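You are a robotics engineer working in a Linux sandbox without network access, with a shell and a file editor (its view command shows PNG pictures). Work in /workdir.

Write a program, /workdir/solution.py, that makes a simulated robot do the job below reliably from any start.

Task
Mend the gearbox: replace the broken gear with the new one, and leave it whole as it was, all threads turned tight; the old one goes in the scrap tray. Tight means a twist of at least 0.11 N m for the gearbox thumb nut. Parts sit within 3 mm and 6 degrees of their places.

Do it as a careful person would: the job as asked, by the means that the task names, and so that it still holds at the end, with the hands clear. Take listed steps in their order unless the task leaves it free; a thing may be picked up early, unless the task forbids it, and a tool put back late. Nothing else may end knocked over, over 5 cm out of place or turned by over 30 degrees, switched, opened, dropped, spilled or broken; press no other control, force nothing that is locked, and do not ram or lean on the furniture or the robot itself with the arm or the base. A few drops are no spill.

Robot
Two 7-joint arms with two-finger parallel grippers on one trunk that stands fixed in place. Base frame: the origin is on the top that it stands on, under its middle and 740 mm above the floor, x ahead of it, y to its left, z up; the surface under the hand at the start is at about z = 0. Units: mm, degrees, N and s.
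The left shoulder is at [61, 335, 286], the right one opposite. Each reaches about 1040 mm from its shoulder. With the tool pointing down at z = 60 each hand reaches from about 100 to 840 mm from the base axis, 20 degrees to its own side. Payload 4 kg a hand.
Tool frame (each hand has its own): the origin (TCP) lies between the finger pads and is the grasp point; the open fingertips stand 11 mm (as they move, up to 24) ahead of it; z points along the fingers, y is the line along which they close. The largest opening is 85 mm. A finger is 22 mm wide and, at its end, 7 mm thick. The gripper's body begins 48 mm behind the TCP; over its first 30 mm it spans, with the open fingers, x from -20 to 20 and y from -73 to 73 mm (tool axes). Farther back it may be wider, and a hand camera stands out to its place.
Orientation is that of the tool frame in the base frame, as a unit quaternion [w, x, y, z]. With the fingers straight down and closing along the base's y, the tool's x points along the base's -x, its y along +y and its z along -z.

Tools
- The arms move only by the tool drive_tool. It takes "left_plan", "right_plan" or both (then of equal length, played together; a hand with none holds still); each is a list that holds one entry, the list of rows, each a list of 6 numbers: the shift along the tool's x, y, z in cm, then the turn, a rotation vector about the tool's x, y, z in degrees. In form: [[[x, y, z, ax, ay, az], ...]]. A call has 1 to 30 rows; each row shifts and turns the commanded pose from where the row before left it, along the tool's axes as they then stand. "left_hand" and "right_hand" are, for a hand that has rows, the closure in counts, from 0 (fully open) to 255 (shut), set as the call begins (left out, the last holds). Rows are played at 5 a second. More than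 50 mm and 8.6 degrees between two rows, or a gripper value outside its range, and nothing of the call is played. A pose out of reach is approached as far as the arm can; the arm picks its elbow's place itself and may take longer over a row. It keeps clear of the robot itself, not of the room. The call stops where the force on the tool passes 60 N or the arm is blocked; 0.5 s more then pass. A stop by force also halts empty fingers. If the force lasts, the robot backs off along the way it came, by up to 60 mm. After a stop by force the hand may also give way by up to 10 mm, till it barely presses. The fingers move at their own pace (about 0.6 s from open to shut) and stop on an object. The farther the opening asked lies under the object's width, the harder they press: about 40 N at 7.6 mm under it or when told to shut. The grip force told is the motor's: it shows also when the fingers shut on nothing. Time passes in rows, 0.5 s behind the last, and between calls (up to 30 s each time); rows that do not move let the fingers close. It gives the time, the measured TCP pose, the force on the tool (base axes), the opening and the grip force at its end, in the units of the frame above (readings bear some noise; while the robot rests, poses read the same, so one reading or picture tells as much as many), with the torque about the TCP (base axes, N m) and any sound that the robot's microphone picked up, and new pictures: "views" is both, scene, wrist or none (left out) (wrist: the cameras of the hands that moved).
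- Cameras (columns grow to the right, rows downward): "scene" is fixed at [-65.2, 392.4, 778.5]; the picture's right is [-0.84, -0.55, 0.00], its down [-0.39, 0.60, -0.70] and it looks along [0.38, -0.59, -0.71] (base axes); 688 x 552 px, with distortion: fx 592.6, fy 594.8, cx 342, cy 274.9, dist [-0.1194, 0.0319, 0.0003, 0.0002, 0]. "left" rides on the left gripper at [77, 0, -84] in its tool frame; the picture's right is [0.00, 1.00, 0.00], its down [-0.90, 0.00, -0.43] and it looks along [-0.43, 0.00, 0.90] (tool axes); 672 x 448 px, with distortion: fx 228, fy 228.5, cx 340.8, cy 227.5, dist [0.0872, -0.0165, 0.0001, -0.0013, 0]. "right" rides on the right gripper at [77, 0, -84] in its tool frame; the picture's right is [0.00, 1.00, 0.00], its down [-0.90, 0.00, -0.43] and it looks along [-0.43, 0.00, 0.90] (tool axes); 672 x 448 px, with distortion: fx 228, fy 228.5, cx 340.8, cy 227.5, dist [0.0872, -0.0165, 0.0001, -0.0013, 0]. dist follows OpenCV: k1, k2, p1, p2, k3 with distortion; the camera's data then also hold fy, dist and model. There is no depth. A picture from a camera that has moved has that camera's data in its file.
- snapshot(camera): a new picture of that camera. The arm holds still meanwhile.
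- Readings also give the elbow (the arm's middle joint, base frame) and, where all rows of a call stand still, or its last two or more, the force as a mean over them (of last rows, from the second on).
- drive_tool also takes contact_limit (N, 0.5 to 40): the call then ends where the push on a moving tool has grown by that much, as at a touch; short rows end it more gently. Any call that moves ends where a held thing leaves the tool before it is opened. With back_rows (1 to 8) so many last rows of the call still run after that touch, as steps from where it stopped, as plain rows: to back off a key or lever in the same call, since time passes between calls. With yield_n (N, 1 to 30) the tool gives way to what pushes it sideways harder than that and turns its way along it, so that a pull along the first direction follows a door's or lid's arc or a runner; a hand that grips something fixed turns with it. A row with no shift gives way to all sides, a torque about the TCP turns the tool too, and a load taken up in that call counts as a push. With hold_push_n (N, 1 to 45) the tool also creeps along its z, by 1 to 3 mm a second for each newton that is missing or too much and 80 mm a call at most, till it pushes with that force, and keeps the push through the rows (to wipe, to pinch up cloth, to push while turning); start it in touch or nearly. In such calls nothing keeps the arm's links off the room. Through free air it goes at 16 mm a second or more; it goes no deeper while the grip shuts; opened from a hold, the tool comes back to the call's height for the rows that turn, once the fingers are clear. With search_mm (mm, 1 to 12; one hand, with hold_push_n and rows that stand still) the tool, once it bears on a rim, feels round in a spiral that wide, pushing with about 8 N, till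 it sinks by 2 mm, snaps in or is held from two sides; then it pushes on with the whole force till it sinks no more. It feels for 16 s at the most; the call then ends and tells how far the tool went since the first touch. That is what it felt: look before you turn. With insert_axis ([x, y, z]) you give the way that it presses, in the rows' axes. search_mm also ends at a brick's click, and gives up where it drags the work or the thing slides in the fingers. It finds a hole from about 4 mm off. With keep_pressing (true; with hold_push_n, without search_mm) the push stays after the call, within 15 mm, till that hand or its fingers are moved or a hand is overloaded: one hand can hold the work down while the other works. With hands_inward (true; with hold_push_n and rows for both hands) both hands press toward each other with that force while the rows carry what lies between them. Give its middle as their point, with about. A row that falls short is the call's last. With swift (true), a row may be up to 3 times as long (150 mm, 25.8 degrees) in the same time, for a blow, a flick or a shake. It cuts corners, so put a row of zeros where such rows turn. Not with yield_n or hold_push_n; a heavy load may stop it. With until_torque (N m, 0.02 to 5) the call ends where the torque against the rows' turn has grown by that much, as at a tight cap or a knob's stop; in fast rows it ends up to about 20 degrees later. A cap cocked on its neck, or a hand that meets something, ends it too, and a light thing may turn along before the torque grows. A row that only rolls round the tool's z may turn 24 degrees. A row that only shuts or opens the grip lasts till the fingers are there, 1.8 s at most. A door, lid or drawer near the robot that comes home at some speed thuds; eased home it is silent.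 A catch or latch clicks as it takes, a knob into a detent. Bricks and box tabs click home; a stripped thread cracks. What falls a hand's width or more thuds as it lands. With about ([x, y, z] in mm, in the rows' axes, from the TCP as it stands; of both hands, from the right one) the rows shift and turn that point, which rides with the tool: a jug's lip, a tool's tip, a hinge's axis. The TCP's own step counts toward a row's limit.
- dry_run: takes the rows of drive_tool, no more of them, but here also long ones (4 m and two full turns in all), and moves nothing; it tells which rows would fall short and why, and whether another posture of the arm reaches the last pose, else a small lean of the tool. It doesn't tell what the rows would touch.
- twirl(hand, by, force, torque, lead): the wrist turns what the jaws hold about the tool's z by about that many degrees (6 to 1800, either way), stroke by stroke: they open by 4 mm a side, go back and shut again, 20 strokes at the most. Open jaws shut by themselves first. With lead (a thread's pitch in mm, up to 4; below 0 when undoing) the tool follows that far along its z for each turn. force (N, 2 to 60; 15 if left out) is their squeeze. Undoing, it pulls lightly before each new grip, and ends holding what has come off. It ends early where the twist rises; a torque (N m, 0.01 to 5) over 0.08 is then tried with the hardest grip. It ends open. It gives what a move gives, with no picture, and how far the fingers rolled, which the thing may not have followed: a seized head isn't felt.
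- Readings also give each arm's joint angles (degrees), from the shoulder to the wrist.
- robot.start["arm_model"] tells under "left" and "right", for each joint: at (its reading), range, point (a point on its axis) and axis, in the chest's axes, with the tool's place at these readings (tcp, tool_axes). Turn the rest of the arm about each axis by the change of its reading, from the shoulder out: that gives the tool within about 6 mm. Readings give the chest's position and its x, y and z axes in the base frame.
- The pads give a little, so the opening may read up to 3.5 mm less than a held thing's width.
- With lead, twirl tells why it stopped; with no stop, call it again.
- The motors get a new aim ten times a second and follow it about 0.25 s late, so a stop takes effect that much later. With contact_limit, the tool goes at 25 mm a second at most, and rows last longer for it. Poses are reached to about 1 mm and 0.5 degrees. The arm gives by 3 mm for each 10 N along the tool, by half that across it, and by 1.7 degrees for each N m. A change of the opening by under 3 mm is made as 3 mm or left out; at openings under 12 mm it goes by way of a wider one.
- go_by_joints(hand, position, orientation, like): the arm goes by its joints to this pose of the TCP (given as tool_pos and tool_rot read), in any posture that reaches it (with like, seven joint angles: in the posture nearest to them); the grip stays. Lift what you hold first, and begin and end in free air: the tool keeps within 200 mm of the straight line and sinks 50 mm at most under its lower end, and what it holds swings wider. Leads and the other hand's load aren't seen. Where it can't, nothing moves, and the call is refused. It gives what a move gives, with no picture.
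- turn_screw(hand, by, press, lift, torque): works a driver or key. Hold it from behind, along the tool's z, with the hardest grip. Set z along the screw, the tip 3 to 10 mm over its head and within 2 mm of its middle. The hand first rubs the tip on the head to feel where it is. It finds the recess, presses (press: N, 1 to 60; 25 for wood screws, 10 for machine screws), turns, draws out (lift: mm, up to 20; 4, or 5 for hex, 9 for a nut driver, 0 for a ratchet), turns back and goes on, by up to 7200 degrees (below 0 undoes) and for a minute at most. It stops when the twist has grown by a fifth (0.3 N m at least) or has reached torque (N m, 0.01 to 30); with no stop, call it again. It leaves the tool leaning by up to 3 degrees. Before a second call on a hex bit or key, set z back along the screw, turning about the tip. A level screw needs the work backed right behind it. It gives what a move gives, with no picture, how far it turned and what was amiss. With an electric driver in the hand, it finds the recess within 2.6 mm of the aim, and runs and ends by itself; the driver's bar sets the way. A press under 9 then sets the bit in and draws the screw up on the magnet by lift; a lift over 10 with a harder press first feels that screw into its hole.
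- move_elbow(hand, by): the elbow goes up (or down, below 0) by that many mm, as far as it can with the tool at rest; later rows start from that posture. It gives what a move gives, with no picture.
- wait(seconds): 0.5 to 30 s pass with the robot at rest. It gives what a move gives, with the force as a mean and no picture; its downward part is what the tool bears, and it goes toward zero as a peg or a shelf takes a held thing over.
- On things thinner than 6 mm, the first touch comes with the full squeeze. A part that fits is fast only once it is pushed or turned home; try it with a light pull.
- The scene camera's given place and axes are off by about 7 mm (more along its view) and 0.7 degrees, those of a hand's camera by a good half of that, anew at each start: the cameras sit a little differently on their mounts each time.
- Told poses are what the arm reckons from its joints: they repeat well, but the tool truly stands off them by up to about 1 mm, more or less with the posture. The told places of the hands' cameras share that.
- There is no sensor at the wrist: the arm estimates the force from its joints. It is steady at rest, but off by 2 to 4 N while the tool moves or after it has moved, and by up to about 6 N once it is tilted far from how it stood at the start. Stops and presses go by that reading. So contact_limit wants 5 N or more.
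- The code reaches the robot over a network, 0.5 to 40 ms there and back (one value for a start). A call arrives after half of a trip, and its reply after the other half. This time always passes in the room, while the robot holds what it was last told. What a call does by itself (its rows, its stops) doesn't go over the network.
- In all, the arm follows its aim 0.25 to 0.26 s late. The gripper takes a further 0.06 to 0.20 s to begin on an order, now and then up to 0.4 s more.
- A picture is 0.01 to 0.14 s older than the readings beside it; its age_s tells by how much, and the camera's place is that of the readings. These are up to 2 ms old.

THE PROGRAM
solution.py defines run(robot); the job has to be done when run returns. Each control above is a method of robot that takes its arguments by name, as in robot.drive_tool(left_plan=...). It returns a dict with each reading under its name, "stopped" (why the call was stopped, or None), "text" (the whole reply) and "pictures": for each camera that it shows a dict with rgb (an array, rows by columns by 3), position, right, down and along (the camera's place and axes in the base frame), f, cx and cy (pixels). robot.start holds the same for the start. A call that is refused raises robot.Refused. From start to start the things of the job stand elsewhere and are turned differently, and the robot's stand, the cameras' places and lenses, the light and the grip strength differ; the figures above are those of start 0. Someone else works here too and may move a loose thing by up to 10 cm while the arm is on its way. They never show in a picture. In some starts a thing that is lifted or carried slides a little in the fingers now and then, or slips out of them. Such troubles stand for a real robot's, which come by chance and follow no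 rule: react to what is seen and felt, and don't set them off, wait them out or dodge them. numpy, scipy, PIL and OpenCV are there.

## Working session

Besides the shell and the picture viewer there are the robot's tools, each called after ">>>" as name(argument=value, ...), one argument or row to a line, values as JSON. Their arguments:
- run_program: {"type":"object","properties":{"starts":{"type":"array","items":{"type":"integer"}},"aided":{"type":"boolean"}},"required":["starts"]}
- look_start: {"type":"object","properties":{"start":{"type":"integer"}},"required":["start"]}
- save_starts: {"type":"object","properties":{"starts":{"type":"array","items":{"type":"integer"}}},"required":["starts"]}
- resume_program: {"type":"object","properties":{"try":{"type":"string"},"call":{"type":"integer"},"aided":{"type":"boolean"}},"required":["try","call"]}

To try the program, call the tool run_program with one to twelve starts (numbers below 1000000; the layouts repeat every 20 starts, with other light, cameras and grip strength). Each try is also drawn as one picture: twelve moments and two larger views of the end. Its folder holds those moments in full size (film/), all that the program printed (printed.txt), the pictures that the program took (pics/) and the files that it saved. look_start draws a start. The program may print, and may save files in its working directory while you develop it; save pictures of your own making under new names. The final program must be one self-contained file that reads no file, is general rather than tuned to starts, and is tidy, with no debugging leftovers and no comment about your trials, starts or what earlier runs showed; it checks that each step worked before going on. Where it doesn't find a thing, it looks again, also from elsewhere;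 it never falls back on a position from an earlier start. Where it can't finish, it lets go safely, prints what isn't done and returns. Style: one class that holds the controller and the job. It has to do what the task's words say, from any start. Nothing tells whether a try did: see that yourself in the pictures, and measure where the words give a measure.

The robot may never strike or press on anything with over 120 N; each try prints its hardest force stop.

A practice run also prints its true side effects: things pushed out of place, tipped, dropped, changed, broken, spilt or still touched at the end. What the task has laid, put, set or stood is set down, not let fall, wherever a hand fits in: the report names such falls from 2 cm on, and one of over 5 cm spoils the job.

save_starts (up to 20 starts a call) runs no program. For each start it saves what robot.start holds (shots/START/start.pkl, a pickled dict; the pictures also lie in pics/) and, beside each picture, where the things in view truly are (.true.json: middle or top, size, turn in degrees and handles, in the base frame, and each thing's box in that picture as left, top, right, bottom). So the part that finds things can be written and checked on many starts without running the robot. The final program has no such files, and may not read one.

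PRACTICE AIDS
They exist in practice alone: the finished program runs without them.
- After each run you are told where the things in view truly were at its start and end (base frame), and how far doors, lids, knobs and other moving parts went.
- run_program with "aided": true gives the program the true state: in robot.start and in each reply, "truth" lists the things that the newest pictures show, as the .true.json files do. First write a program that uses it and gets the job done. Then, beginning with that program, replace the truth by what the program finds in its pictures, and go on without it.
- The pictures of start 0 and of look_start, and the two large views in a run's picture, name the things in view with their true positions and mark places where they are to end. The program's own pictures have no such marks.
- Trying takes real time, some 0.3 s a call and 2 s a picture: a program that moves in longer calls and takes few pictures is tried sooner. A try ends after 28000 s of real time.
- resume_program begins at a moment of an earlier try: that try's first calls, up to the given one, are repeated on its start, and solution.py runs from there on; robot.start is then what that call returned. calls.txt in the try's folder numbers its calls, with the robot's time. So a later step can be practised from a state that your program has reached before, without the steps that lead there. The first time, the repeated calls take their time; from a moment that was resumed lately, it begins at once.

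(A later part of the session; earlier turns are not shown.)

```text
truly, at the start (base frame, mm): new gear middle [288.0, 241.0, 18.0], turned -128.0 degrees; yellow gear middle [338.0, -38.0, 40.0], turned -90.0 degrees; green top plate middle [338.0, 0.0, 55.0], turned -90.0 degrees; gearbox thumb nut middle [338.0, 89.0, 66.0], turned -90.0 degrees; gearbox thumb nut middle [338.0, -89.0, 66.0], turned -90.0 degrees; red handwheel middle [338.0, 38.0, 74.0], turned -90.0 degrees; broken gear middle [338.0, 0.0, 40.0], turned -90.0 degrees; scrap tray top [309.0, -220.0, 4.0], turned 63.0 degrees; brass pole middle [428.0, 299.0, 47.0], turned -90.0 degrees; leaflet middle [534.0, -7.0, 133.0], turned -93.0 degrees; brass pole middle [428.0, 337.0, 47.0], turned -90.0 degrees; white horse middle [358.0, 344.0, 22.0], turned -97.0 degrees; brass pole middle [428.0, 375.0, 47.0], turned -90.0 degrees; white horse middle [303.0, 340.0, 22.0], turned -87.0 degrees; pole block middle [428.0, 375.0, 7.0], turned -90.0 degrees; brass pole middle [428.0, 413.0, 47.0], turned -90.0 degrees
truly, at the end (base frame, mm): new gear middle [338.0, 0.0, 40.0], turned -127.0 degrees; yellow gear middle [338.0, -38.0, 40.0], turned -89.0 degrees; green top plate middle [338.0, 0.0, 55.0], turned -90.0 degrees; gearbox thumb nut middle [338.0, 89.0, 66.0], turned 0.0 degrees; gearbox thumb nut middle [338.0, -89.0, 66.0], turned -67.0 degrees; red handwheel middle [338.0, 38.0, 74.0], turned -91.0 degrees; broken gear middle [308.0, -220.0, 22.0], turned -90.0 degrees; scrap tray top [309.0, -220.0, 4.0], turned 63.0 degrees; leaflet middle [534.0, -7.0, 133.0], turned -93.0 degrees; brass pole middle [428.0, 451.0, 47.0], turned -90.0 degrees; brass pole middle [428.0, 413.0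, 47.0], turned -90.0 degrees; brass pole middle [428.0, 299.0, 47.0], turned -90.0 degrees; brass pole middle [428.0, 375.0, 47.0], turned -90.0 degrees; leaflet middle [577.0, 590.0, 133.0], turned -90.0 degrees; scrap tray middle [309.0, -220.0, 12.0], turned 63.0 degrees; brass pole middle [428.0, 337.0, 47.0], turned -90.0 degrees
4.5] yaw -89.8 e [-0.   0.6 -0.5] [-0.1 -0.1  0.1] F [-1.5, 0.1, -0.4] Tz -0.1 w 48.1 45.2 j [-68  -8] 
 688.0 dither   r [339.1  38.8 114.9] yaw -90.0 e [-0.3  0.4 -0.1] [-0.1  0.1 -0. ] F [-0.3, -1.4, -1.1] Tz -0.2 w 48.1 45.9 j [-68  -8] 
 690.5 go       r [338.9  38.6  93.8] yaw -90.0 e [-0.5  0.2  4.8] [-0.1  0.1 -0. ] F [-1.4, 0.3, 0.9] Tz 0.1 w 48.1 44.9 j [-66 -10] stopped in row 9 (right hand): the force on the tool changed by as much as was asked; the commanded pose now lies on the row's line, as far along as the tool got
    TRUTH 109 touch wheel [338.0, 38.0, 75.0] -90.0 tilt 1 in tool [-0.6 -0.9 18.8]
 691.5 grip     r [338.9  38.6  93.7] yaw -90.0 e [-0.5  0.2 -0.1] [-0.1  0.1 -0. ] F [-1.2, 0.3, 0.0] Tz 0.1 w 64.4 0.1 j [-66 -10] 
 693.0 go       r [339.8  38.  123.9] yaw -90.0 e [ 0.4 -0.4 -1.1] [ 0.   0.1 -0. ] F [-0.9, -0.7, -0.1] Tz -0.06 w 64.4 0.0 j [-68  -7] 
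    TRUTH 110 seated wheel [339.0, 38.0, 75.0] -91.0 tilt 0 in tool [-0.1 -0.7 48.9]
 694.2 go       r [337.1  38.1 110.7] yaw -90.1 e [-0.3 -0.  -1.3] [-0.3  0.1 -0.1] F [-0.1, 0.3, 1.1] Tz 0.0 w 0.0 25.0 j [-67  -8] 
 695.0 grip     r [337.1  38.1 110.7] yaw -90.1 e [-0.3 -0.  -1.3] [-0.3  0.1 -0.1] F [0.0, 0.4, 1.1] Tz 0.0 w 0.0 24.6 j [-67  -8] 
 696.6 go       r [337.   38.4 105. ] yaw -90.1 e [-0.4  0.3  7. ] [-0.3  0.1 -0.1] F [-1.7, 0.3, 3.6] Tz 0.2 w 0.0 35.9 j [-66  -9] stopped in row 6 (right hand): the force on the tool changed by as much as was asked; the commanded pose now lies on the row's line, as far along as the tool got
 699.2 press    r [337.   38.8 103.2] yaw -90.2 e [-0.4  0.7 -1.8] [-0.3 -0.1 -0.2] F [-3.5, -6.1, 26.8] Tz 0.19 w 0.0 35.5 j [-66  -9] 
    TEXT heard: snap
 701.7 press    r [336.9  39.  103. ] yaw -90.1 e [-0.5  0.9 -0.2] [-0.4 -0.2 -0.1] F [-5.6, -10.2, 43.6] Tz 0.17 w 0.0 36.0 j [-65  -9] 
 702.4 go       r [337.5  38.1 119.5] yaw -90.2 e [  0.1  -0.  -20.5] [-0.3  0.1 -0.2] F [-1.0, -1.5, 1.4] Tz -0.06 w 0.0 24.6 j [-66  -7] 
 703.1 go       r [337.4  38.1 125.4] yaw -90.2 e [-0.  -0.   0.4] [-0.3  0.1 -0.2] F [-1.3, -0.4, 0.5] Tz -0.04 w 0.0 24.6 j [-67  -7] 
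 704.7 go       r [337.5  38.1 125.4] yaw -90.2 e [ 0.1 -0.   0.4] [-0.3  0.1 -0.2] F [-1.3, -0.5, 0.4] Tz -0.04 w 84.7 0.0 j [-67  -7] 
    TRUTH 111 seated wheel [338.0, 38.0, 74.0] -91.0 tilt 0 in tool [ 0.1  0.6 51.4]
 706.0 go       r [337.4  38.  250.5] yaw -90.2 e [ 0.  -0.1  0.5] [-0.   0.2 -0.2] F [-0.6, -0.2, 1.0] Tz 0.08 w 84.7 0.0 j [-75   0] 
real time 854.9119212627411

start 8: the program ran to its end; ended at 701 s after 424 calls; force stops 0; side effects: none; picture: runs/015_start8/film.png
truly, at the start (base frame, mm): new gear middle [275.0, 116.0, 18.0], turned -104.0 degrees; yellow gear middle [388.0, -88.0, 40.0], turned -90.0 degrees; green top plate middle [388.0, -50.0, 55.0], turned -90.0 degrees; gearbox thumb nut middle [388.0, 39.0, 66.0], turned -90.0 degrees; gearbox thumb nut middle [388.0, -139.0, 66.0], turned -90.0 degrees; red handwheel middle [388.0, -12.0, 74.0], turned -90.0 degrees; broken gear middle [388.0, -50.0, 40.0], turned -90.0 degrees; scrap tray top [245.0, -257.0, 4.0], turned -129.0 degrees; brass pole middle [478.0, 249.0, 47.0], turned -90.0 degrees; brass pole middle [478.0, 287.0, 47.0], turned -90.0 degrees; leaflet middle [590.0, -65.0, 133.0], turned -98.0 degrees; white horse middle [408.0, 294.0, 22.0], turned -97.0 degrees; white horse middle [353.0, 289.0, 22.0], turned -87.0 degrees; brass pole middle [478.0, 325.0, 47.0], turned -90.0 degrees; pole block middle [478.0, 325.0, 7.0], turned -90.0 degrees; brass pole middle [478.0, 363.0, 47.0], turned -90.0 degrees
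truly, at the end (base frame, mm): steel pinion middle [388.0, -12.0, 49.0], turned -90.0 degrees; new gear middle [388.0, -50.0, 40.0], turned -105.0 degrees; yellow gear middle [388.0, -88.0, 40.0], turned -90.0 degrees; green top plate middle [388.0, -50.0, 55.0], turned -90.0 degrees; gearbox thumb nut middle [388.0, 39.0, 66.0], turned -52.0 degrees; gearbox thumb nut middle [388.0, -139.0, 66.0], turned -65.0 degrees; red handwheel middle [388.0, -12.0, 74.0], turned -90.0 degrees; broken gear middle [245.0, -257.0, 22.0], turned -90.0 degrees; scrap tray top [245.0, -257.0, 4.0], turned -129.0 degrees; leaflet middle [590.0, -65.0, 133.0], turned -98.0 degrees; brass pole middle [478.0, 401.0, 47.0], turned -90.0 degrees; brass pole middle [478.0, 249.0, 47.0], turned -90.0 degrees; leaflet middle [627.0, 540.0, 133.0], turned -90.0 degrees; brass pole middle [478.0, 363.0, 47.0], turned -90.0 degrees; white horse middle [403.0, 394.0, 22.0], turned -86.0 degrees; brass pole middle [478.0, 325.0, 47.0], turned -90.0 degrees
114.5] yaw -90.0 e [ 0.3 -0.6 -0.5] [-0.  0. -0.] F [-1.0, 1.0, -0.2] Tz -0.19 w 47.9 37.0 j [-68   0] 
 684.0 dither   r [388.9 -11.9 115. ] yaw -90.0 e [ 0.2 -0.3 -0. ] [ 0.1  0.1 -0. ] F [0.2, 0.9, -0.2] Tz -0.15 w 47.9 36.2 j [-68   0] 
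 686.4 go       r [388.9 -11.7  93.7] yaw -90.0 e [ 0.2 -0.1  4.7] [ 0.1  0.1 -0. ] F [0.6, 1.0, 1.7] Tz -0.02 w 47.9 37.1 j [-66  -1] stopped in row 9 (right hand): the force on the tool changed by as much as was asked; the commanded pose now lies on the row's line, as far along as the tool got
    TRUTH 102 touch wheel [389.0, -12.0, 75.0] -90.0 tilt 0 in tool [-0.3  0.1 18.7]
 687.5 grip     r [388.9 -11.7  93.6] yaw -90.0 e [ 0.2 -0.1 -0.1] [ 0.1  0.1 -0. ] F [0.7, 0.9, 1.3] Tz -0.02 w 63.8 0.1 j [-66  -1] 
 688.2 go       r [389.1 -12.2 125.3] yaw -90.0 e [ 0.4 -0.6  0.3] [ 0.2  0.  -0. ] F [-0.3, 0.1, -1.5] Tz -0.31 w 63.5 0.1 j [-68   1] 
    TRUTH 103 seated wheel [389.0, -12.0, 75.0] -90.0 tilt 0 in tool [ 0.1 -0.1 50.3]
 689.5 go       r [387.5 -11.7 112.2] yaw -90.0 e [0.1 0.2 0.2] [ 0.2  0.  -0. ] F [-0.1, 0.2, 1.1] Tz 0.13 w 0.0 25.0 j [-67   0] 
 690.2 grip     r [387.5 -11.6 112.2] yaw -90.0 e [0.1 0.3 0.2] [ 0.2  0.  -0. ] F [-0.1, 0.2, 1.1] Tz 0.11 w 0.0 25.3 j [-67   0] 
 692.0 go       r [387.3 -11.5 104.6] yaw -90.0 e [-0.1  0.4  6.6] [ 0.2  0.  -0. ] F [-0.3, 0.2, 2.0] Tz -0.04 w 0.0 26.9 j [-66   0] stopped in row 6 (right hand): the force on the tool changed by as much as was asked; the commanded pose now lies on the row's line, as far along as the tool got
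 694.5 press    r [387.6 -11.  104. ] yaw -90.0 e [ 0.2  0.9 -0.6] [-0.  -0.2 -0. ] F [-4.7, -4.5, 26.6] Tz -0.08 w 0.0 26.5 j [-66   0] 
 697.0 press    r [387.1 -11.2 102.9] yaw -90.0 e [-0.3  0.7 -1.1] [-0.1 -0.4 -0. ] F [-7.5, -8.7, 45.4] Tz -0.04 w 0.0 27.2 j [-65  -1] 
    TEXT heard: snap
 697.7 go       r [387.8 -12.3 119.2] yaw -90.0 e [  0.4  -0.4 -20.8] [ 0.2  0.1 -0. ] F [-0.2, 0.0, -1.7] Tz -0.12 w 0.0 25.1 j [-66   1] 
 698.4 go       r [387.9 -12.  125.6] yaw -90.0 e [ 0.5 -0.1  0.6] [ 0.2  0.1 -0. ] F [-0.6, 0.3, -1.8] Tz -0.23 w 0.0 24.9 j [-67   2] 
 699.7 go       r [388.  -12.  125.5] yaw -90.0 e [ 0.6 -0.1  0.5] [ 0.1  0.1 -0. ] F [-0.7, 0.4, -1.8] Tz -0.22 w 85.1 0.2 j [-67   2] 
    TRUTH 104 seated wheel [388.0, -12.0, 74.0] -90.0 tilt 0 in tool [-0.1  0.1 51.5]
 701.0 go       r [387.5 -11.4 250.8] yaw -90.0 e [0.1 0.5 0.8] [ 0.2  0.1 -0. ] F [0.1, 0.8, -0.4] Tz -0.27 w 85.1 0.0 j [-75   9] 
real time 806.6114957332611

start 9: the program ran to its end; ended at 172 s after 80 calls; force stops 0; side effects: none; picture: runs/015_start9/film.png
truly, at the start (base frame, mm): steel pinion middle [338.0, 38.0, 49.0], turned -90.0 degrees; new gear middle [296.0, 256.0, 18.0], turned -8.0 degrees; yellow gear middle [338.0, -38.0, 40.0], turned -90.0 degrees; green top plate middle [338.0, 0.0, 55.0], turned -90.0 degrees; gearbox thumb nut middle [338.0, 89.0, 66.0], turned -90.0 degrees; gearbox thumb nut middle [338.0, -89.0, 66.0], turned -90.0 degrees; red handwheel middle [338.0, 38.0, 74.0], turned -90.0 degrees; broken gear middle [338.0, 0.0, 40.0], turned -90.0 degrees; leaflet middle [530.0, 9.0, 133.0], turned -86.0 degrees; brass pole middle [428.0, 299.0, 47.0], turned -90.0 degrees; brass pole middle [428.0, 337.0, 47.0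], turned -90.0 degrees; brass pole middle [428.0, 375.0, 47.0], turned -90.0 degrees; white horse middle [358.0, 344.0, 22.0], turned -97.0 degrees; pole block middle [428.0, 375.0, 7.0], turned -90.0 degrees; brass pole middle [428.0, 413.0, 47.0], turned -90.0 degrees; white horse middle [303.0, 340.0, 22.0], turned -87.0 degrees
truly, at the end (base frame, mm): 
.6, -1.1] Tz 0.03 w 32.4 0.0 j [ 64 -78] 
 141.9 undo     r [338.2  88.5  89.8] yaw 32.0 e [ 0.8 -0.4 -5. ] [0.  0.3 0. ] F [1.8, 1.8, -9.7] Tz -0.04 w 22.4 35.1 j [-58 116] 
 146.8 back     r [337.9  89.1  90.1] yaw 116.0 e [ 0.5  0.2 -0.7] [ 0.3 -0.2 -0. ] F [1.8, -1.0, -1.1] Tz 0.03 w 32.4 0.0 j [ 69 -75] 
 151.9 undo     r [338.1  88.5  91. ] yaw 32.0 e [ 0.7 -0.4 -4.6] [-0.2  0.2  0. ] F [-0.8, 1.0, -9.9] Tz -0.03 w 22.4 36.5 j [-66 112] 
 156.7 back     r [337.2  89.   91. ] yaw 115.8 e [-0.2  0.1 -0.6] [-0.1  0.1 -0.2] F [0.9, -0.3, 1.6] Tz -0.02 w 32.4 0.0 j [ 64 -78] 
 162.9 undo     r [337.2  89.3  95. ] yaw 31.9 e [-0.2  0.4 -1.4] [ 0.  -0.1 -0.1] F [1.5, -2.1, 0.0] Tz -0.03 w 22.4 36.1 j [-58 116] 
    TRUTH 19 grasped nutA [338.0, 90.0, 75.0] -43.0 tilt 0 in tool [-1.   0.2 20. ]
 164.1 go       r [337.1  89.  102.3] yaw 31.9 e [-0.3  0.1 -0.7] [ 0.1 -0.1 -0.1] F [0.5, -1.7, -0.3] Tz -0.09 w 22.4 36.1 j [-59 117] 
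 165.0 go       r [336.7  88.9 109.9] yaw 31.9 e [-0.7 -0.  -1.1] [ 0.1  0.  -0.1] F [0.0, -1.5, -0.6] Tz 0.04 w 22.4 35.7 j [-59 117] 
    TRUTH 20 held nutA [337.0, 89.0, 90.0] -43.0 tilt 0 in tool [-0.3 -0.1 19.9]
 168.2 go       r [350.1 177.  109.5] yaw -72.8 e [ -1.9 -15.   -1.5] [-0.1  0.1 17.2] F [0.7, -1.9, 1.9] Tz 0.14 w 0.0 26.6 j [-33  29] stopped in row 14 (right hand): the held thing left the tool; the commanded pose is now the measured one
!!! LOST nutA
    TRUTH 21 lost nutA [319.0, 154.0, 6.0] 17.0 tilt 180 in tool [-12.6 -36.4 103.6]
 169.6 grip     r [350.3 176.6 109.6] yaw -72.6 e [ 0.2 -0.4  0.1] [0.  0.  0.2] F [-0.3, -0.5, 0.3] Tz 0.04 w 85.2 0.1 j [-33  29] 
 171.5 go       r [350.6 177.7 199.7] yaw -72.6 e [ 0.5  0.7 -0.3] [-0.1  0.1  0.2] F [0.4, -2.9, 1.0] Tz -0.02 w 85.2 0.1 j [-34  32] 
    TRUTH 22 lost2 nutA unseen
Traceback (most recent call last):
  File "solution.py", line 246, in run
    try: A(robot).job()
         ~~~~~~~~~~~~^^
  File "solution.py", line 233, in job
    else: s.setdown(part,s.park[part],yaw=-90 if part=='plate' else None)
          ~~~~~~~~~^^^^^^^^^^^^^^^^^^^^^^^^^^^^^^^^^^^^^^^^^^^^^^^^^^^^^^
  File "solution.py", line 131, in setdown
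    s.lost(s.go([*p,d['hold']+85],yaw),part); s.snap('over',part)
    ~~~~~~^^^^^^^^^^^^^^^^^^^^^^^^^^^^^^^^^^
  File "solution.py", line 128, in lost
    t=s.see(part,s.pose()[0]); s.pos[part]=np.array(t['centre'][:2]); raise Lost()
                                                    ~^^^^^^^^^^
TypeError: 'NoneType' object is not subscriptable

start 11: the program ran to its end; ended at 695 s after 430 calls; force stops 0; side effects: none; picture: runs/015_start11/film.png
truly, at the start (base frame, mm): steel pinion middle [288.0, 38.0, 49.0], turned -90.0 degrees; new gear middle [170.0, -26.0, 18.0], turned -112.0 degrees; yellow gear middle [288.0, -38.0, 40.0], turned -90.0 degrees; green top plate middle [288.0, 0.0, 55.0], turned -90.0 degrees; gearbox thumb nut middle [288.0, 89.0, 66.0], turned -90.0 degrees; gearbox thumb nut middle [288.0, -89.0, 66.0], turned -90.0 degrees; red handwheel middle [288.0, 38.0, 74.0], turned -90.0 degrees; broken gear middle [288.0, 0.0, 40.0], turned -90.0 degrees; scrap tray top [217.0, -211.0, 4.0], turned -105.0 degrees; leaflet middle [459.0, -119.0, 133.0], turned -94.0 degrees; brass pole middle [378.0, 299.0, 47.0], turned -90.0 degrees; brass pole middle [378.0, 337.0, 47.0], turned -90.0 degrees; scrap tray middle [217.0, -211.0, 12.0], turned -105.0 degrees; brass pole middle [378.0, 375.0, 47.0], turned -90.0 degrees; white horse middle [308.0, 345.0, 22.0], turned -97.0 degrees; pole block middle [378.0, 375.0, 7.0], turned -90.0 degrees
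truly, at the end (base frame, mm): steel pinion middle [288.0, 38.0, 49.0], turned -87.0 degrees; new gear middle [288.0, 0.0, 40.0], turned -112.0 degrees; yellow gear middle [288.0, -38.0, 40.0], turned -90.0 degrees; green top plate middle [288.0, 0.0, 55.0], turned -90.0 degrees; gearbox thumb nut middle [288.0, 89.0, 66.0], turned -51.0 degrees; gearbox thumb nut middle [288.0, -89.0, 66.0], turned -61.0 degrees; red handwheel middle [288.0, 38.0, 74.0], turned -90.0 degrees; broken gear middle [220.0, -212.0, 22.0], turned -90.0 degrees; scrap tray top [217.0, -211.0, 4.0], turned -105.0 degrees; leaflet middle [459.0, -119.0, 133.0], turned -94.0 degrees; leaflet middle [527.0, 590.0, 133.0], turned -90.0 degrees; brass pole middle [378.0, 299.0, 47.0], turned -90.0 degrees; scrap tray middle [217.0, -211.0, 12.0], turned -105.0 degrees; brass pole middle [378.0, 337.0, 47.0], turned -90.0 degrees; white horse middle [308.0, 345.0, 22.0], turned -97.0 degrees; pole block middle [378.0, 375.0, 7.0], turned -90.0 degrees
 j [-67 -14] 
 678.1 dither   r [288.1  37.2 114.7] yaw -90.0 e [ 0.7 -0.9 -0.3] [ 0.1  0.1 -0. ] F [0.0, -0.7, -0.3] Tz -0.04 w 48.1 40.3 j [-66 -15] 
    TRUTH 101 over wheel [289.0, 37.0, 95.0] -90.0 tilt 0 in tool [-0.2  0.9 19.7]
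 680.5 go       r [287.6  37.6  94.2] yaw -90.0 e [ 0.2 -0.5  5.2] [ 0.1  0.1 -0. ] F [0.0, -0.4, 0.5] Tz -0.05 w 48.1 39.4 j [-64 -16] stopped in row 9 (right hand): the force on the tool changed by as much as was asked; the commanded pose now lies on the row's line, as far along as the tool got
    TRUTH 102 touch wheel [288.0, 38.0, 75.0] -90.0 tilt 0 in tool [ 0.4  0.4 19.2]
 681.4 grip     r [288.1  38.3  94. ] yaw -90.0 e [ 0.7  0.2 -0.2] [ 0.1  0.1 -0. ] F [0.0, -0.7, 0.1] Tz -0.05 w 63.6 0.1 j [-64 -16] 
 682.1 go       r [288.7  37.2 125.2] yaw -90.0 e [ 1.3 -0.9  0.2] [ 0.1  0.1 -0. ] F [0.0, -0.5, -0.8] Tz -0.25 w 63.6 0.2 j [-67 -13] 
    TRUTH 103 seated wheel [288.0, 38.0, 75.0] -90.0 tilt 0 in tool [ 0.7 -0.6 50.2]
 683.4 go       r [287.8  37.7 111.6] yaw -90.1 e [ 0.4 -0.4 -0.4] [-0.   0.2 -0.1] F [-0.4, -1.2, -0.3] Tz -0.04 w 0.0 32.2 j [-65 -14] 
 684.1 grip     r [287.8  37.8 111.6] yaw -90.1 e [ 0.4 -0.3 -0.4] [-0.   0.2 -0.1] F [-0.6, -1.0, -0.4] Tz -0.05 w 0.0 32.3 j [-65 -14] 
 685.8 go       r [287.8  38.3 105. ] yaw -90.1 e [0.4 0.2 7. ] [-0.   0.2 -0.1] F [-0.6, -1.1, 1.9] Tz 0.13 w 0.0 30.0 j [-64 -15] stopped in row 6 (right hand): the force on the tool changed by as much as was asked; the commanded pose now lies on the row's line, as far along as the tool got
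 688.3 press    r [288.3  38.9 103.1] yaw -90.2 e [ 0.9  0.8 -1.9] [-0.  -0.2 -0.2] F [-2.1, -5.1, 24.8] Tz 0.11 w 0.0 29.9 j [-64 -15] 
    TEXT heard: snap
 690.8 press    r [288.1  39.1 102.9] yaw -90.0 e [ 0.7  1.  -0.2] [-0.1 -0.4 -0. ] F [-3.9, -9.9, 44.7] Tz 0.11 w 0.0 29.8 j [-64 -15] 
 691.5 go       r [288.4  38.  120. ] yaw -90.1 e [  1.   -0.1 -20. ] [ 0.2  0.  -0.1] F [-1.0, -1.0, -0.5] Tz -0.16 w 0.0 32.0 j [-65 -13] 
 692.2 go       r [288.4  37.7 125.3] yaw -90.1 e [ 1.  -0.4  0.3] [ 0.1  0.1 -0.1] F [-1.2, -1.6, -1.3] Tz -0.12 w 0.0 32.0 j [-65 -12] 
 693.5 go       r [288.5  37.8 125.5] yaw -89.6 e [ 1.1 -0.3  0.5] [0.2 0.  0.4] F [-0.8, -1.8, -1.1] Tz -0.16 w 85.3 0.0 j [-66 -12] 
    TRUTH 104 seated wheel [288.0, 38.0, 74.0] -90.0 tilt 0 in tool [ 0.1 -0.5 51.5]
 694.7 go       r [288.6  37.4 250.5] yaw -89.6 e [ 1.2 -0.7  0.5] [0.2 0.  0.4] F [0.1, -0.7, -0.5] Tz 0.09 w 85.3 0.1 j [-74  -3] 
real time 820.0551838874817

start 12: the program ran to its end; ended at 696 s after 422 calls; force stops 0; side effects: none; picture: runs/015_start12/film.png
truly, at the start (base frame, mm): steel pinion middle [288.0, 38.0, 49.0], turned -90.0 degrees; new gear middle [207.0, 180.0, 18.0], turned 103.0 degrees; yellow gear middle [288.0, -38.0, 40.0], turned -90.0 degrees; green top plate middle [288.0, 0.0, 55.0], turned -90.0 degrees; gearbox thumb nut middle [288.0, 89.0, 66.0], turned -90.0 degrees; gearbox thumb nut middle [288.0, -89.0, 66.0], turned -90.0 degrees; red handwheel middle [288.0, 38.0, 74.0], turned -90.0 degrees; broken gear middle [288.0, 0.0, 40.0], turned -90.0 degrees; leaflet middle [466.0, -23.0, 133.0], turned -101.0 degrees; brass pole middle [378.0, 299.0, 47.0], turned -90.0 degrees; brass pole middle [378.0, 337.0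, 47.0], turned -90.0 degrees; scrap tray middle [186.0, -238.0, 12.0], turned -85.0 degrees; brass pole middle [378.0, 375.0, 47.0], turned -90.0 degrees; white horse middle [308.0, 345.0, 22.0], turned -97.0 degrees; pole block middle [378.0, 375.0, 7.0], turned -90.0 degrees; brass pole middle [378.0, 413.0, 47.0], turned -90.0 degrees
truly, at the end (base frame, mm): new gear middle [288.0, 0.0, 40.0], turned 103.0 degrees; yellow gear middle [288.0, -38.0, 40.0], turned -90.0 degrees; green top plate middle [288.0, 0.0, 55.0], turned -90.0 degrees; gearbox thumb nut middle [288.0, 89.0, 66.0], turned -71.0 degrees; gearbox thumb nut middle [288.0, -89.0, 66.0], turned -65.0 degrees; red handwheel middle [288.0, 38.0, 74.0], turned -90.0 degrees; broken gear middle [187.0, -239.0, 22.0], turned -90.0 degrees; scrap tray top [186.0, -238.0, 4.0], turned -85.0 degrees; leaflet middle [466.0, -23.0, 133.0], turned -101.0 degrees; leaflet middle [527.0, 590.0, 133.0], turned -90.0 degrees; brass pole middle [378.0, 299.0, 47.0], turned -90.0 degrees; brass pole middle [378.0, 451.0, 47.0], turned -90.0 degrees; brass pole middle [378.0, 413.0, 47.0], turned -90.0 degrees; brass pole middle [378.0, 375.0, 47.0], turned -90.0 degrees; brass pole middle [378.0, 337.0, 47.0], turned -90.0 degrees; white horse middle [253.0, 340.0, 22.0], turned -87.0 degrees
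.03 w 48.1 46.8 j [-63 -12] 
 678.6 dither   r [287.3  37.9 115.9] yaw -90.0 e [-0.1 -0.2  0.9] [-0.2  0.  -0. ] F [1.2, -1.0, 0.5] Tz -0.12 w 48.1 47.0 j [-63 -12] 
    TRUTH 101 over wheel [287.0, 38.0, 96.0] -90.0 tilt 0 in tool [ 0.2 -0.3 19.9]
 681.1 go       r [287.4  38.4  94.6] yaw -90.0 e [-0.   0.3  5.6] [-0.2  0.  -0. ] F [0.2, 0.3, 3.3] Tz -0.01 w 48.1 46.6 j [-61 -14] stopped in row 9 (right hand): the force on the tool changed by as much as was asked; the commanded pose now lies on the row's line, as far along as the tool got
    TRUTH 102 touch wheel [287.0, 38.0, 75.0] -90.0 tilt 0 in tool [-0.3 -0.4 19.6]
 682.3 grip     r [287.4  38.4  94.6] yaw -90.0 e [-0.   0.3  0. ] [-0.2  0.  -0. ] F [0.0, 0.4, 2.6] Tz -0.01 w 64.9 0.0 j [-61 -14] 
 683.0 go       r [287.1  37.7 125.2] yaw -90.0 e [-0.3 -0.4  0.2] [-0.  -0.2 -0. ] F [1.1, 0.6, 0.5] Tz -0.03 w 64.9 0.1 j [-63 -11] 
    TRUTH 103 seated wheel [287.0, 38.0, 75.0] -90.0 tilt 0 in tool [ 0.3 -0.2 50.2]
 684.3 go       r [287.2  37.8 111.9] yaw -90.0 e [-0.2 -0.3 -0.1] [-0.1  0.1 -0. ] F [1.6, -0.1, 0.3] Tz -0.15 w 0.0 37.2 j [-62 -12] 
 685.0 grip     r [287.2  37.8 111.9] yaw -90.0 e [-0.2 -0.3 -0.1] [-0.2  0.  -0. ] F [1.6, -0.1, 0.3] Tz -0.15 w 0.0 36.9 j [-62 -12] 
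 686.6 go       r [287.5  38.6 105. ] yaw -90.0 e [0.1 0.5 7. ] [-0.1  0.1 -0. ] F [1.6, -1.3, 2.5] Tz -0.06 w 0.0 37.3 j [-61 -12] stopped in row 5 (right hand): the force on the tool changed by as much as was asked; the commanded pose now lies on the row's line, as far along as the tool got
 689.2 press    r [288.3  39.1 103.2] yaw -90.0 e [ 0.9  1.  -1.8] [-0.2 -0.3 -0. ] F [0.2, -6.1, 25.7] Tz -0.07 w 0.0 36.4 j [-61 -13] 
    TEXT heard: snap
 691.7 press    r [288.3  39.2 103. ] yaw -90.0 e [ 0.9  1.1 -0.2] [-0.2 -0.6 -0. ] F [-0.7, -9.8, 44.9] Tz -0.07 w 0.0 37.5 j [-60 -13] 
 692.4 go       r [287.1  38.  120.8] yaw -90.0 e [ -0.3  -0.1 -19.2] [-0.  0. -0.] F [0.4, -0.7, -1.3] Tz 0.04 w 0.0 36.8 j [-62 -11] 
 693.1 go       r [287.6  38.3 124.5] yaw -90.0 e [ 0.2  0.2 -0.5] [-0.2  0.  -0. ] F [0.8, -1.1, -0.4] Tz -0.1 w 0.0 37.3 j [-62 -10] 
 694.5 go       r [287.5  38.4 124.4] yaw -90.0 e [ 0.1  0.3 -0.6] [-0.2  0.  -0. ] F [0.6, -1.2, -0.5] Tz -0.1 w 84.9 0.0 j [-62 -10] 
    TRUTH 104 seated wheel [288.0, 38.0, 74.0] -90.0 tilt 0 in tool [-0.3  0.5 50.4]
 695.8 go       r [286.9  38.2 249.6] yaw -90.0 e [-0.5  0.1 -0.4] [-0.  0. -0.] F [2.0, -0.2, 0.6] Tz -0.1 w 84.9 0.1 j [-71  -2] 
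real time 831.7146553993225

start 14: the program ran to its end; ended at 718 s after 424 calls; force stops 0; side effects: none; picture: runs/015_start14/film.png
truly, at the start (base frame, mm): steel pinion middle [388.0, -62.0, 49.0], turned -90.0 degrees; new gear middle [233.0, 44.0, 18.0], turned -32.0 degrees; yellow gear middle [388.0, -138.0, 40.0], turned -90.0 degrees; green top plate middle [388.0, -100.0, 55.0], turned -90.0 degrees; gearbox thumb nut middle [388.0, -11.0, 66.0], turned -90.0 degrees; gearbox thumb nut middle [388.0, -189.0, 66.0], turned -90.0 degrees; red handwheel middle [388.0, -62.0, 74.0], turned -90.0 degrees; broken gear middle [388.0, -100.0, 40.0], turned -90.0 degrees; scrap tray top [232.0, -186.0, 4.0], turned -55.0 degrees; brass pole middle [478.0, 199.0, 47.0], turned -90.0 degrees; white horse middle [353.0, 239.0, 22.0], turned -87.0 degrees; leaflet middle [602.0, -101.0, 133.0], turned -83.0 degrees; white horse middle [408.0, 244.0, 22.0], turned -97.0 degrees; brass pole middle [478.0, 237.0, 47.0], turned -90.0 degrees; white horse middle [295.0, 265.0, 22.0], turned -95.0 degrees; brass pole middle [478.0, 275.0, 47.0], turned -90.0 degrees
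truly, at the end (base frame, mm): steel pinion middle [388.0, -62.0, 49.0], turned -89.0 degrees; new gear middle [388.0, -100.0, 40.0], turned -32.0 degrees; yellow gear middle [388.0, -138.0, 40.0], turned -90.0 degrees; green top plate middle [387.0, -100.0, 55.0], turned -90.0 degrees; gearbox thumb nut middle [388.0, -11.0, 66.0], turned -52.0 degrees; gearbox thumb nut middle [388.0, -189.0, 66.0], turned -65.0 degrees; red handwheel middle [388.0, -62.0, 74.0], turned -90.0 degrees; broken gear middle [233.0, -187.0, 22.0], turned -90.0 degrees; scrap tray top [232.0, -186.0, 4.0], turned -55.0 degrees; leaflet middle [602.0, -101.0, 133.0], turned -83.0 degrees; scrap tray middle [232.0, -186.0, 12.0], turned -55.0 degrees; leaflet middle [627.0, 490.0, 133.0], turned -90.0 degrees; brass pole middle [478.0, 199.0, 47.0], turned -90.0 degrees; white horse middle [353.0, 239.0, 22.0], turned -87.0 degrees; white horse middle [408.0, 244.0, 22.0], turned -97.0 degrees; pole block middle [478.0, 275.0, 7.0], turned -90.0 degrees
Tz 0.06 w 48.0 45.9 j [-72   0] 
 700.8 dither   r [387.8 -61.6 115. ] yaw -90.2 e [ 0.4  0.3 -0. ] [-0.   0.3 -0.2] F [0.3, -0.8, 0.3] Tz 0.12 w 48.0 45.8 j [-72   0] 
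    TRUTH 101 over wheel [388.0, -62.0, 95.0] -90.0 tilt 0 in tool [-0.4  0.3 20. ]
 703.1 go       r [387.8 -61.5  94.7] yaw -90.2 e [0.4 0.4 5.7] [-0.   0.2 -0.2] F [1.0, -1.4, 2.4] Tz 0.14 w 48.0 45.5 j [-70  -1] stopped in row 9 (right hand): the force on the tool changed by as much as was asked; the commanded pose now lies on the row's line, as far along as the tool got
    TRUTH 102 touch wheel [387.0, -62.0, 75.0] -90.0 tilt 0 in tool [-0.5 -0.7 19.7]
 704.3 grip     r [387.7 -61.5  94.7] yaw -90.2 e [0.3 0.4 0. ] [-0.   0.2 -0.2] F [0.7, -1.3, 2.0] Tz 0.14 w 64.9 0.0 j [-70  -1] 
 705.1 go       r [387.  -62.  125.4] yaw -90.2 e [-0.4 -0.1  0.4] [-0.   0.2 -0.2] F [0.7, -0.6, -1.8] Tz 0.02 w 64.9 0.0 j [-73   1] 
    TRUTH 103 seated wheel [388.0, -62.0, 75.0] -90.0 tilt 0 in tool [ 0.   1.1 50.4]
 706.4 go       r [387.  -61.7 111.5] yaw -90.2 e [-0.4  0.2 -0.5] [-0.1  0.2 -0.2] F [0.7, 0.0, 0.6] Tz 0.05 w 0.0 36.8 j [-71   0] 
 707.1 grip     r [387.1 -61.7 111.6] yaw -90.2 e [-0.3  0.2 -0.4] [-0.1  0.2 -0.2] F [0.7, -0.1, 0.6] Tz 0.04 w 0.0 36.4 j [-71   0] 
 708.7 go       r [387.6 -61.6 105. ] yaw -90.2 e [0.2 0.3 7. ] [-0.1  0.2 -0.2] F [0.8, -0.7, 2.2] Tz 0.04 w 0.0 35.7 j [-70   0] stopped in row 5 (right hand): the force on the tool changed by as much as was asked; the commanded pose now lies on the row's line, as far along as the tool got
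 711.2 press    r [388.2 -61.3 103.2] yaw -90.1 e [ 0.8  0.6 -1.8] [-0.1 -0.1 -0.1] F [-2.3, -4.8, 25.5] Tz 0.11 w 0.0 36.6 j [-70   0] 
    TEXT heard: snap
 713.8 press    r [388.2 -61.3 103. ] yaw -90.0 e [ 0.8  0.6 -0.2] [-0.2 -0.3 -0. ] F [-5.3, -9.1, 45.5] Tz 0.11 w 0.0 35.7 j [-70   0] 
 714.5 go       r [387.3 -61.6 120.2] yaw -90.1 e [ -0.1   0.3 -19.8] [-0.   0.2 -0.1] F [-0.4, -0.3, -1.7] Tz 0.06 w 0.0 37.0 j [-71   2] 
 715.3 go       r [387.8 -61.7 125.4] yaw -90.1 e [0.4 0.2 0.4] [-0.   0.2 -0.1] F [2.0, -0.6, -1.6] Tz 0.04 w 0.0 36.2 j [-71   2] 
 716.6 go       r [387.8 -61.5 125.4] yaw -90.1 e [0.4 0.4 0.4] [-0.   0.2 -0.1] F [1.8, -0.6, -1.7] Tz 0.04 w 84.7 0.2 j [-71   2] 
    TRUTH 104 seated wheel [388.0, -62.0, 74.0] -90.0 tilt 0 in tool [-0.5  0.3 51.4]
 717.8 go       r [386.7 -62.  250.2] yaw -90.1 e [-0.7 -0.1  0.2] [ 0.1  0.1 -0.1] F [-0.9, -0.3, -2.0] Tz 0.11 w 84.7 0.0 j [-81  10] 
real time 861.0099284648895

start 15: the program ran to its end; ended at 726 s after 432 calls; force stops 0; side effects: none; picture: runs/015_start15/film.png
truly, at the start (base frame, mm): new gear middle [280.0, -174.0, 18.0], turned 67.0 degrees; yellow gear middle [388.0, -138.0, 40.0], turned -90.0 degrees; green top plate middle [388.0, -100.0, 55.0], turned -90.0 degrees; gearbox thumb nut middle [388.0, -11.0, 66.0], turned -90.0 degrees; gearbox thumb nut middle [388.0, -189.0, 66.0], turned -90.0 degrees; red handwheel middle [388.0, -62.0, 74.0], turned -90.0 degrees; broken gear middle [388.0, -100.0, 40.0], turned -90.0 degrees; scrap tray top [275.0, -315.0, 4.0], turned -71.0 degrees; scrap tray middle [275.0, -315.0, 12.0], turned -71.0 degrees; leaflet middle [586.0, -136.0, 133.0], turned -83.0 degrees; brass pole middle [478.0, 199.0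, 47.0], turned -90.0 degrees; brass pole middle [478.0, 237.0, 47.0], turned -90.0 degrees; white horse middle [408.0, 244.0, 22.0], turned -97.0 degrees; brass pole middle [478.0, 275.0, 47.0], turned -90.0 degrees; white horse middle [353.0, 239.0, 22.0], turned -87.0 degrees; pole block middle [478.0, 275.0, 7.0], turned -90.0 degrees
truly, at the end (base frame, mm): steel pinion middle [388.0, -62.0, 49.0], turned -92.0 degrees; new gear middle [388.0, -100.0, 40.0], turned 67.0 degrees; yellow gear middle [388.0, -138.0, 40.0], turned -90.0 degrees; green top plate middle [388.0, -100.0, 55.0], turned -90.0 degrees; gearbox thumb nut middle [388.0, -11.0, 66.0], turned -63.0 degrees; gearbox thumb nut middle [388.0, -189.0, 66.0], turned -66.0 degrees; red handwheel middle [388.0, -62.0, 74.0], turned -90.0 degrees; broken gear middle [276.0, -315.0, 22.0], turned -90.0 degrees; scrap tray top [275.0, -315.0, 4.0], turned -71.0 degrees; leaflet middle [586.0, -136.0, 133.0], turned -83.0 degrees; leaflet middle [627.0, 490.0, 133.0], turned -90.0 degrees; brass pole middle [478.0, 199.0, 47.0], turned -90.0 degrees; brass pole middle [478.0, 351.0, 47.0], turned -90.0 degrees; scrap tray middle [275.0, -315.0, 12.0], turned -71.0 degrees; brass pole middle [478.0, 313.0, 47.0], turned -90.0 degrees; white horse middle [403.0, 344.0, 22.0], turned -86.0 degrees
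8 j [-69   2] 
 708.6 dither   r [386.4 -62.  114.4] yaw -90.0 e [-1.  -0.1 -0.6] [-0.2  0.  -0. ] F [-0.6, 0.6, -2.1] Tz 0.01 w 48.0 44.2 j [-69   2] 
    TRUTH 101 over wheel [386.0, -62.0, 96.0] -90.0 tilt 0 in tool [ 0.1 -0.4 18.4]
 711.2 go       r [387.6 -62.1  93.5] yaw -90.0 e [ 0.2 -0.2  4.5] [-0.3  0.  -0. ] F [2.2, 0.3, -0.5] Tz 0.02 w 48.0 44.5 j [-67   0] stopped in row 9 (right hand): the force on the tool changed by as much as was asked; the commanded pose now lies on the row's line, as far along as the tool got
    TRUTH 102 touch wheel [387.0, -62.0, 75.0] -90.0 tilt 0 in tool [ 0.2 -0.6 18.5]
 712.4 grip     r [387.6 -62.1  93.5] yaw -90.0 e [ 0.2 -0.2  0. ] [-0.2  0.  -0. ] F [1.8, 0.3, -1.4] Tz 0.02 w 64.4 0.0 j [-67   0] 
 713.3 go       r [387.2 -61.8 124.7] yaw -90.0 e [-0.2  0.1 -0.3] [-0.2 -0.1 -0. ] F [1.3, -1.0, -1.8] Tz -0.07 w 64.4 0.0 j [-70   3] 
    TRUTH 103 seated wheel [387.0, -62.0, 75.0] -90.0 tilt 0 in tool [ 0.  -0.3 49.7]
 714.6 go       r [386.5 -61.8 111.6] yaw -90.1 e [-0.9  0.1 -0.4] [-0.3  0.  -0.1] F [1.0, -0.1, -1.5] Tz 0.0 w 0.0 32.4 j [-68   2] 
 715.3 grip     r [386.5 -61.8 111.7] yaw -90.1 e [-0.9  0.1 -0.3] [-0.3  0.  -0.1] F [1.0, -0.1, -1.5] Tz 0.0 w 0.0 32.6 j [-68   2] 
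 717.2 go       r [386.9 -61.4 105.1] yaw -90.1 e [-0.5  0.5  7.1] [-0.3  0.  -0.1] F [0.1, -0.1, 0.1] Tz -0.01 w 0.0 33.8 j [-67   2] stopped in row 7 (right hand): the force on the tool changed by as much as was asked; the commanded pose now lies on the row's line, as far along as the tool got
 719.8 press    r [388.1 -60.8 103.5] yaw -90.0 e [ 0.7  1.1 -1.6] [-0.2 -0.4 -0. ] F [-0.8, -4.6, 24.0] Tz 0.01 w 0.0 34.4 j [-67   1] 
    TEXT heard: snap
 722.3 press    r [388.2 -60.7 103.3] yaw -90.0 e [ 0.8  1.2 -0.2] [-0.4 -0.6 -0. ] F [-3.9, -8.6, 44.2] Tz -0.02 w 0.0 34.0 j [-66   1] 
 723.0 go       r [386.7 -62.  118.7] yaw -90.0 e [ -0.7  -0.1 -21.3] [-0.2 -0.2 -0. ] F [-0.2, 1.4, -2.5] Tz -0.07 w 0.0 32.6 j [-68   3] 
 723.7 go       r [387.  -61.7 125.2] yaw -90.0 e [-0.4  0.2  0.2] [-0.1 -0.2 -0. ] F [-0.1, 1.5, -1.7] Tz 0.02 w 0.0 32.6 j [-68   4] 
 725.1 go       r [387.  -61.9 124.4] yaw -90.0 e [-0.4 -0.  -0.6] [-0.1 -0.2 -0. ] F [1.1, 1.1, -1.9] Tz -0.02 w 85.2 0.0 j [-68   4] 
    TRUTH 104 seated wheel [388.0, -62.0, 74.0] -90.0 tilt 0 in tool [-0.   0.8 50.4]
 726.2 go       r [386.2 -61.6 250.3] yaw -90.0 e [-1.2  0.3  0.3] [-0.  -0.3 -0. ] F [0.2, 0.4, -1.0] Tz 0.06 w 85.2 0.1 j [-78  12] 
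real time 841.3188977241516
```

```bash
cd /workdir; ls; ls dev; wc -l dev/*.py solution.py; ls runs | head -50; df -h /workdir | tail -1
```

```text
dev
pics
runs
shots
solution.py
start0
a.png
a1.py
a2.py
b.png
base.py
c.png
e1.py
e10.py
e11.py
e12.py
e2.py
e3.py
e4.py
e5.py
e6.py
e7.py
e8.py
e9.py
m_left0.png
m_left1.png
m_right0.png
m_right1.png
m_scene0.png
m_scene1.png
mk.sh
mont.py
show.py
summ.py
  225 dev/a1.py
  248 dev/a2.py
   82 dev/base.py
   26 dev/e1.py
   19 dev/e10.py
   24 dev/e11.py
   16 dev/e12.py
   17 dev/e2.py
   35 dev/e3.py
   14 dev/e4.py
   28 dev/e5.py
   25 dev/e6.py
   19 dev/e7.py
   19 dev/e8.py
   13 dev/e9.py
   12 dev/mont.py
   16 dev/show.py
   12 dev/summ.py
  248 solution.py
 1098 total
002_start0
003_start0
004_start0
005_start0
006_start0
007_start0
008_start0
009_start0
010_start0
011_start0
012_start0
013_start0
014_start1
014_start17
014_start2
015_start1
015_start11
015_start12
015_start14
015_start15
015_start3
015_start4
015_start5
015_start6
015_start7
015_start8
015_start9
/dev/vda        252G  2.9G   79G   4% /
```

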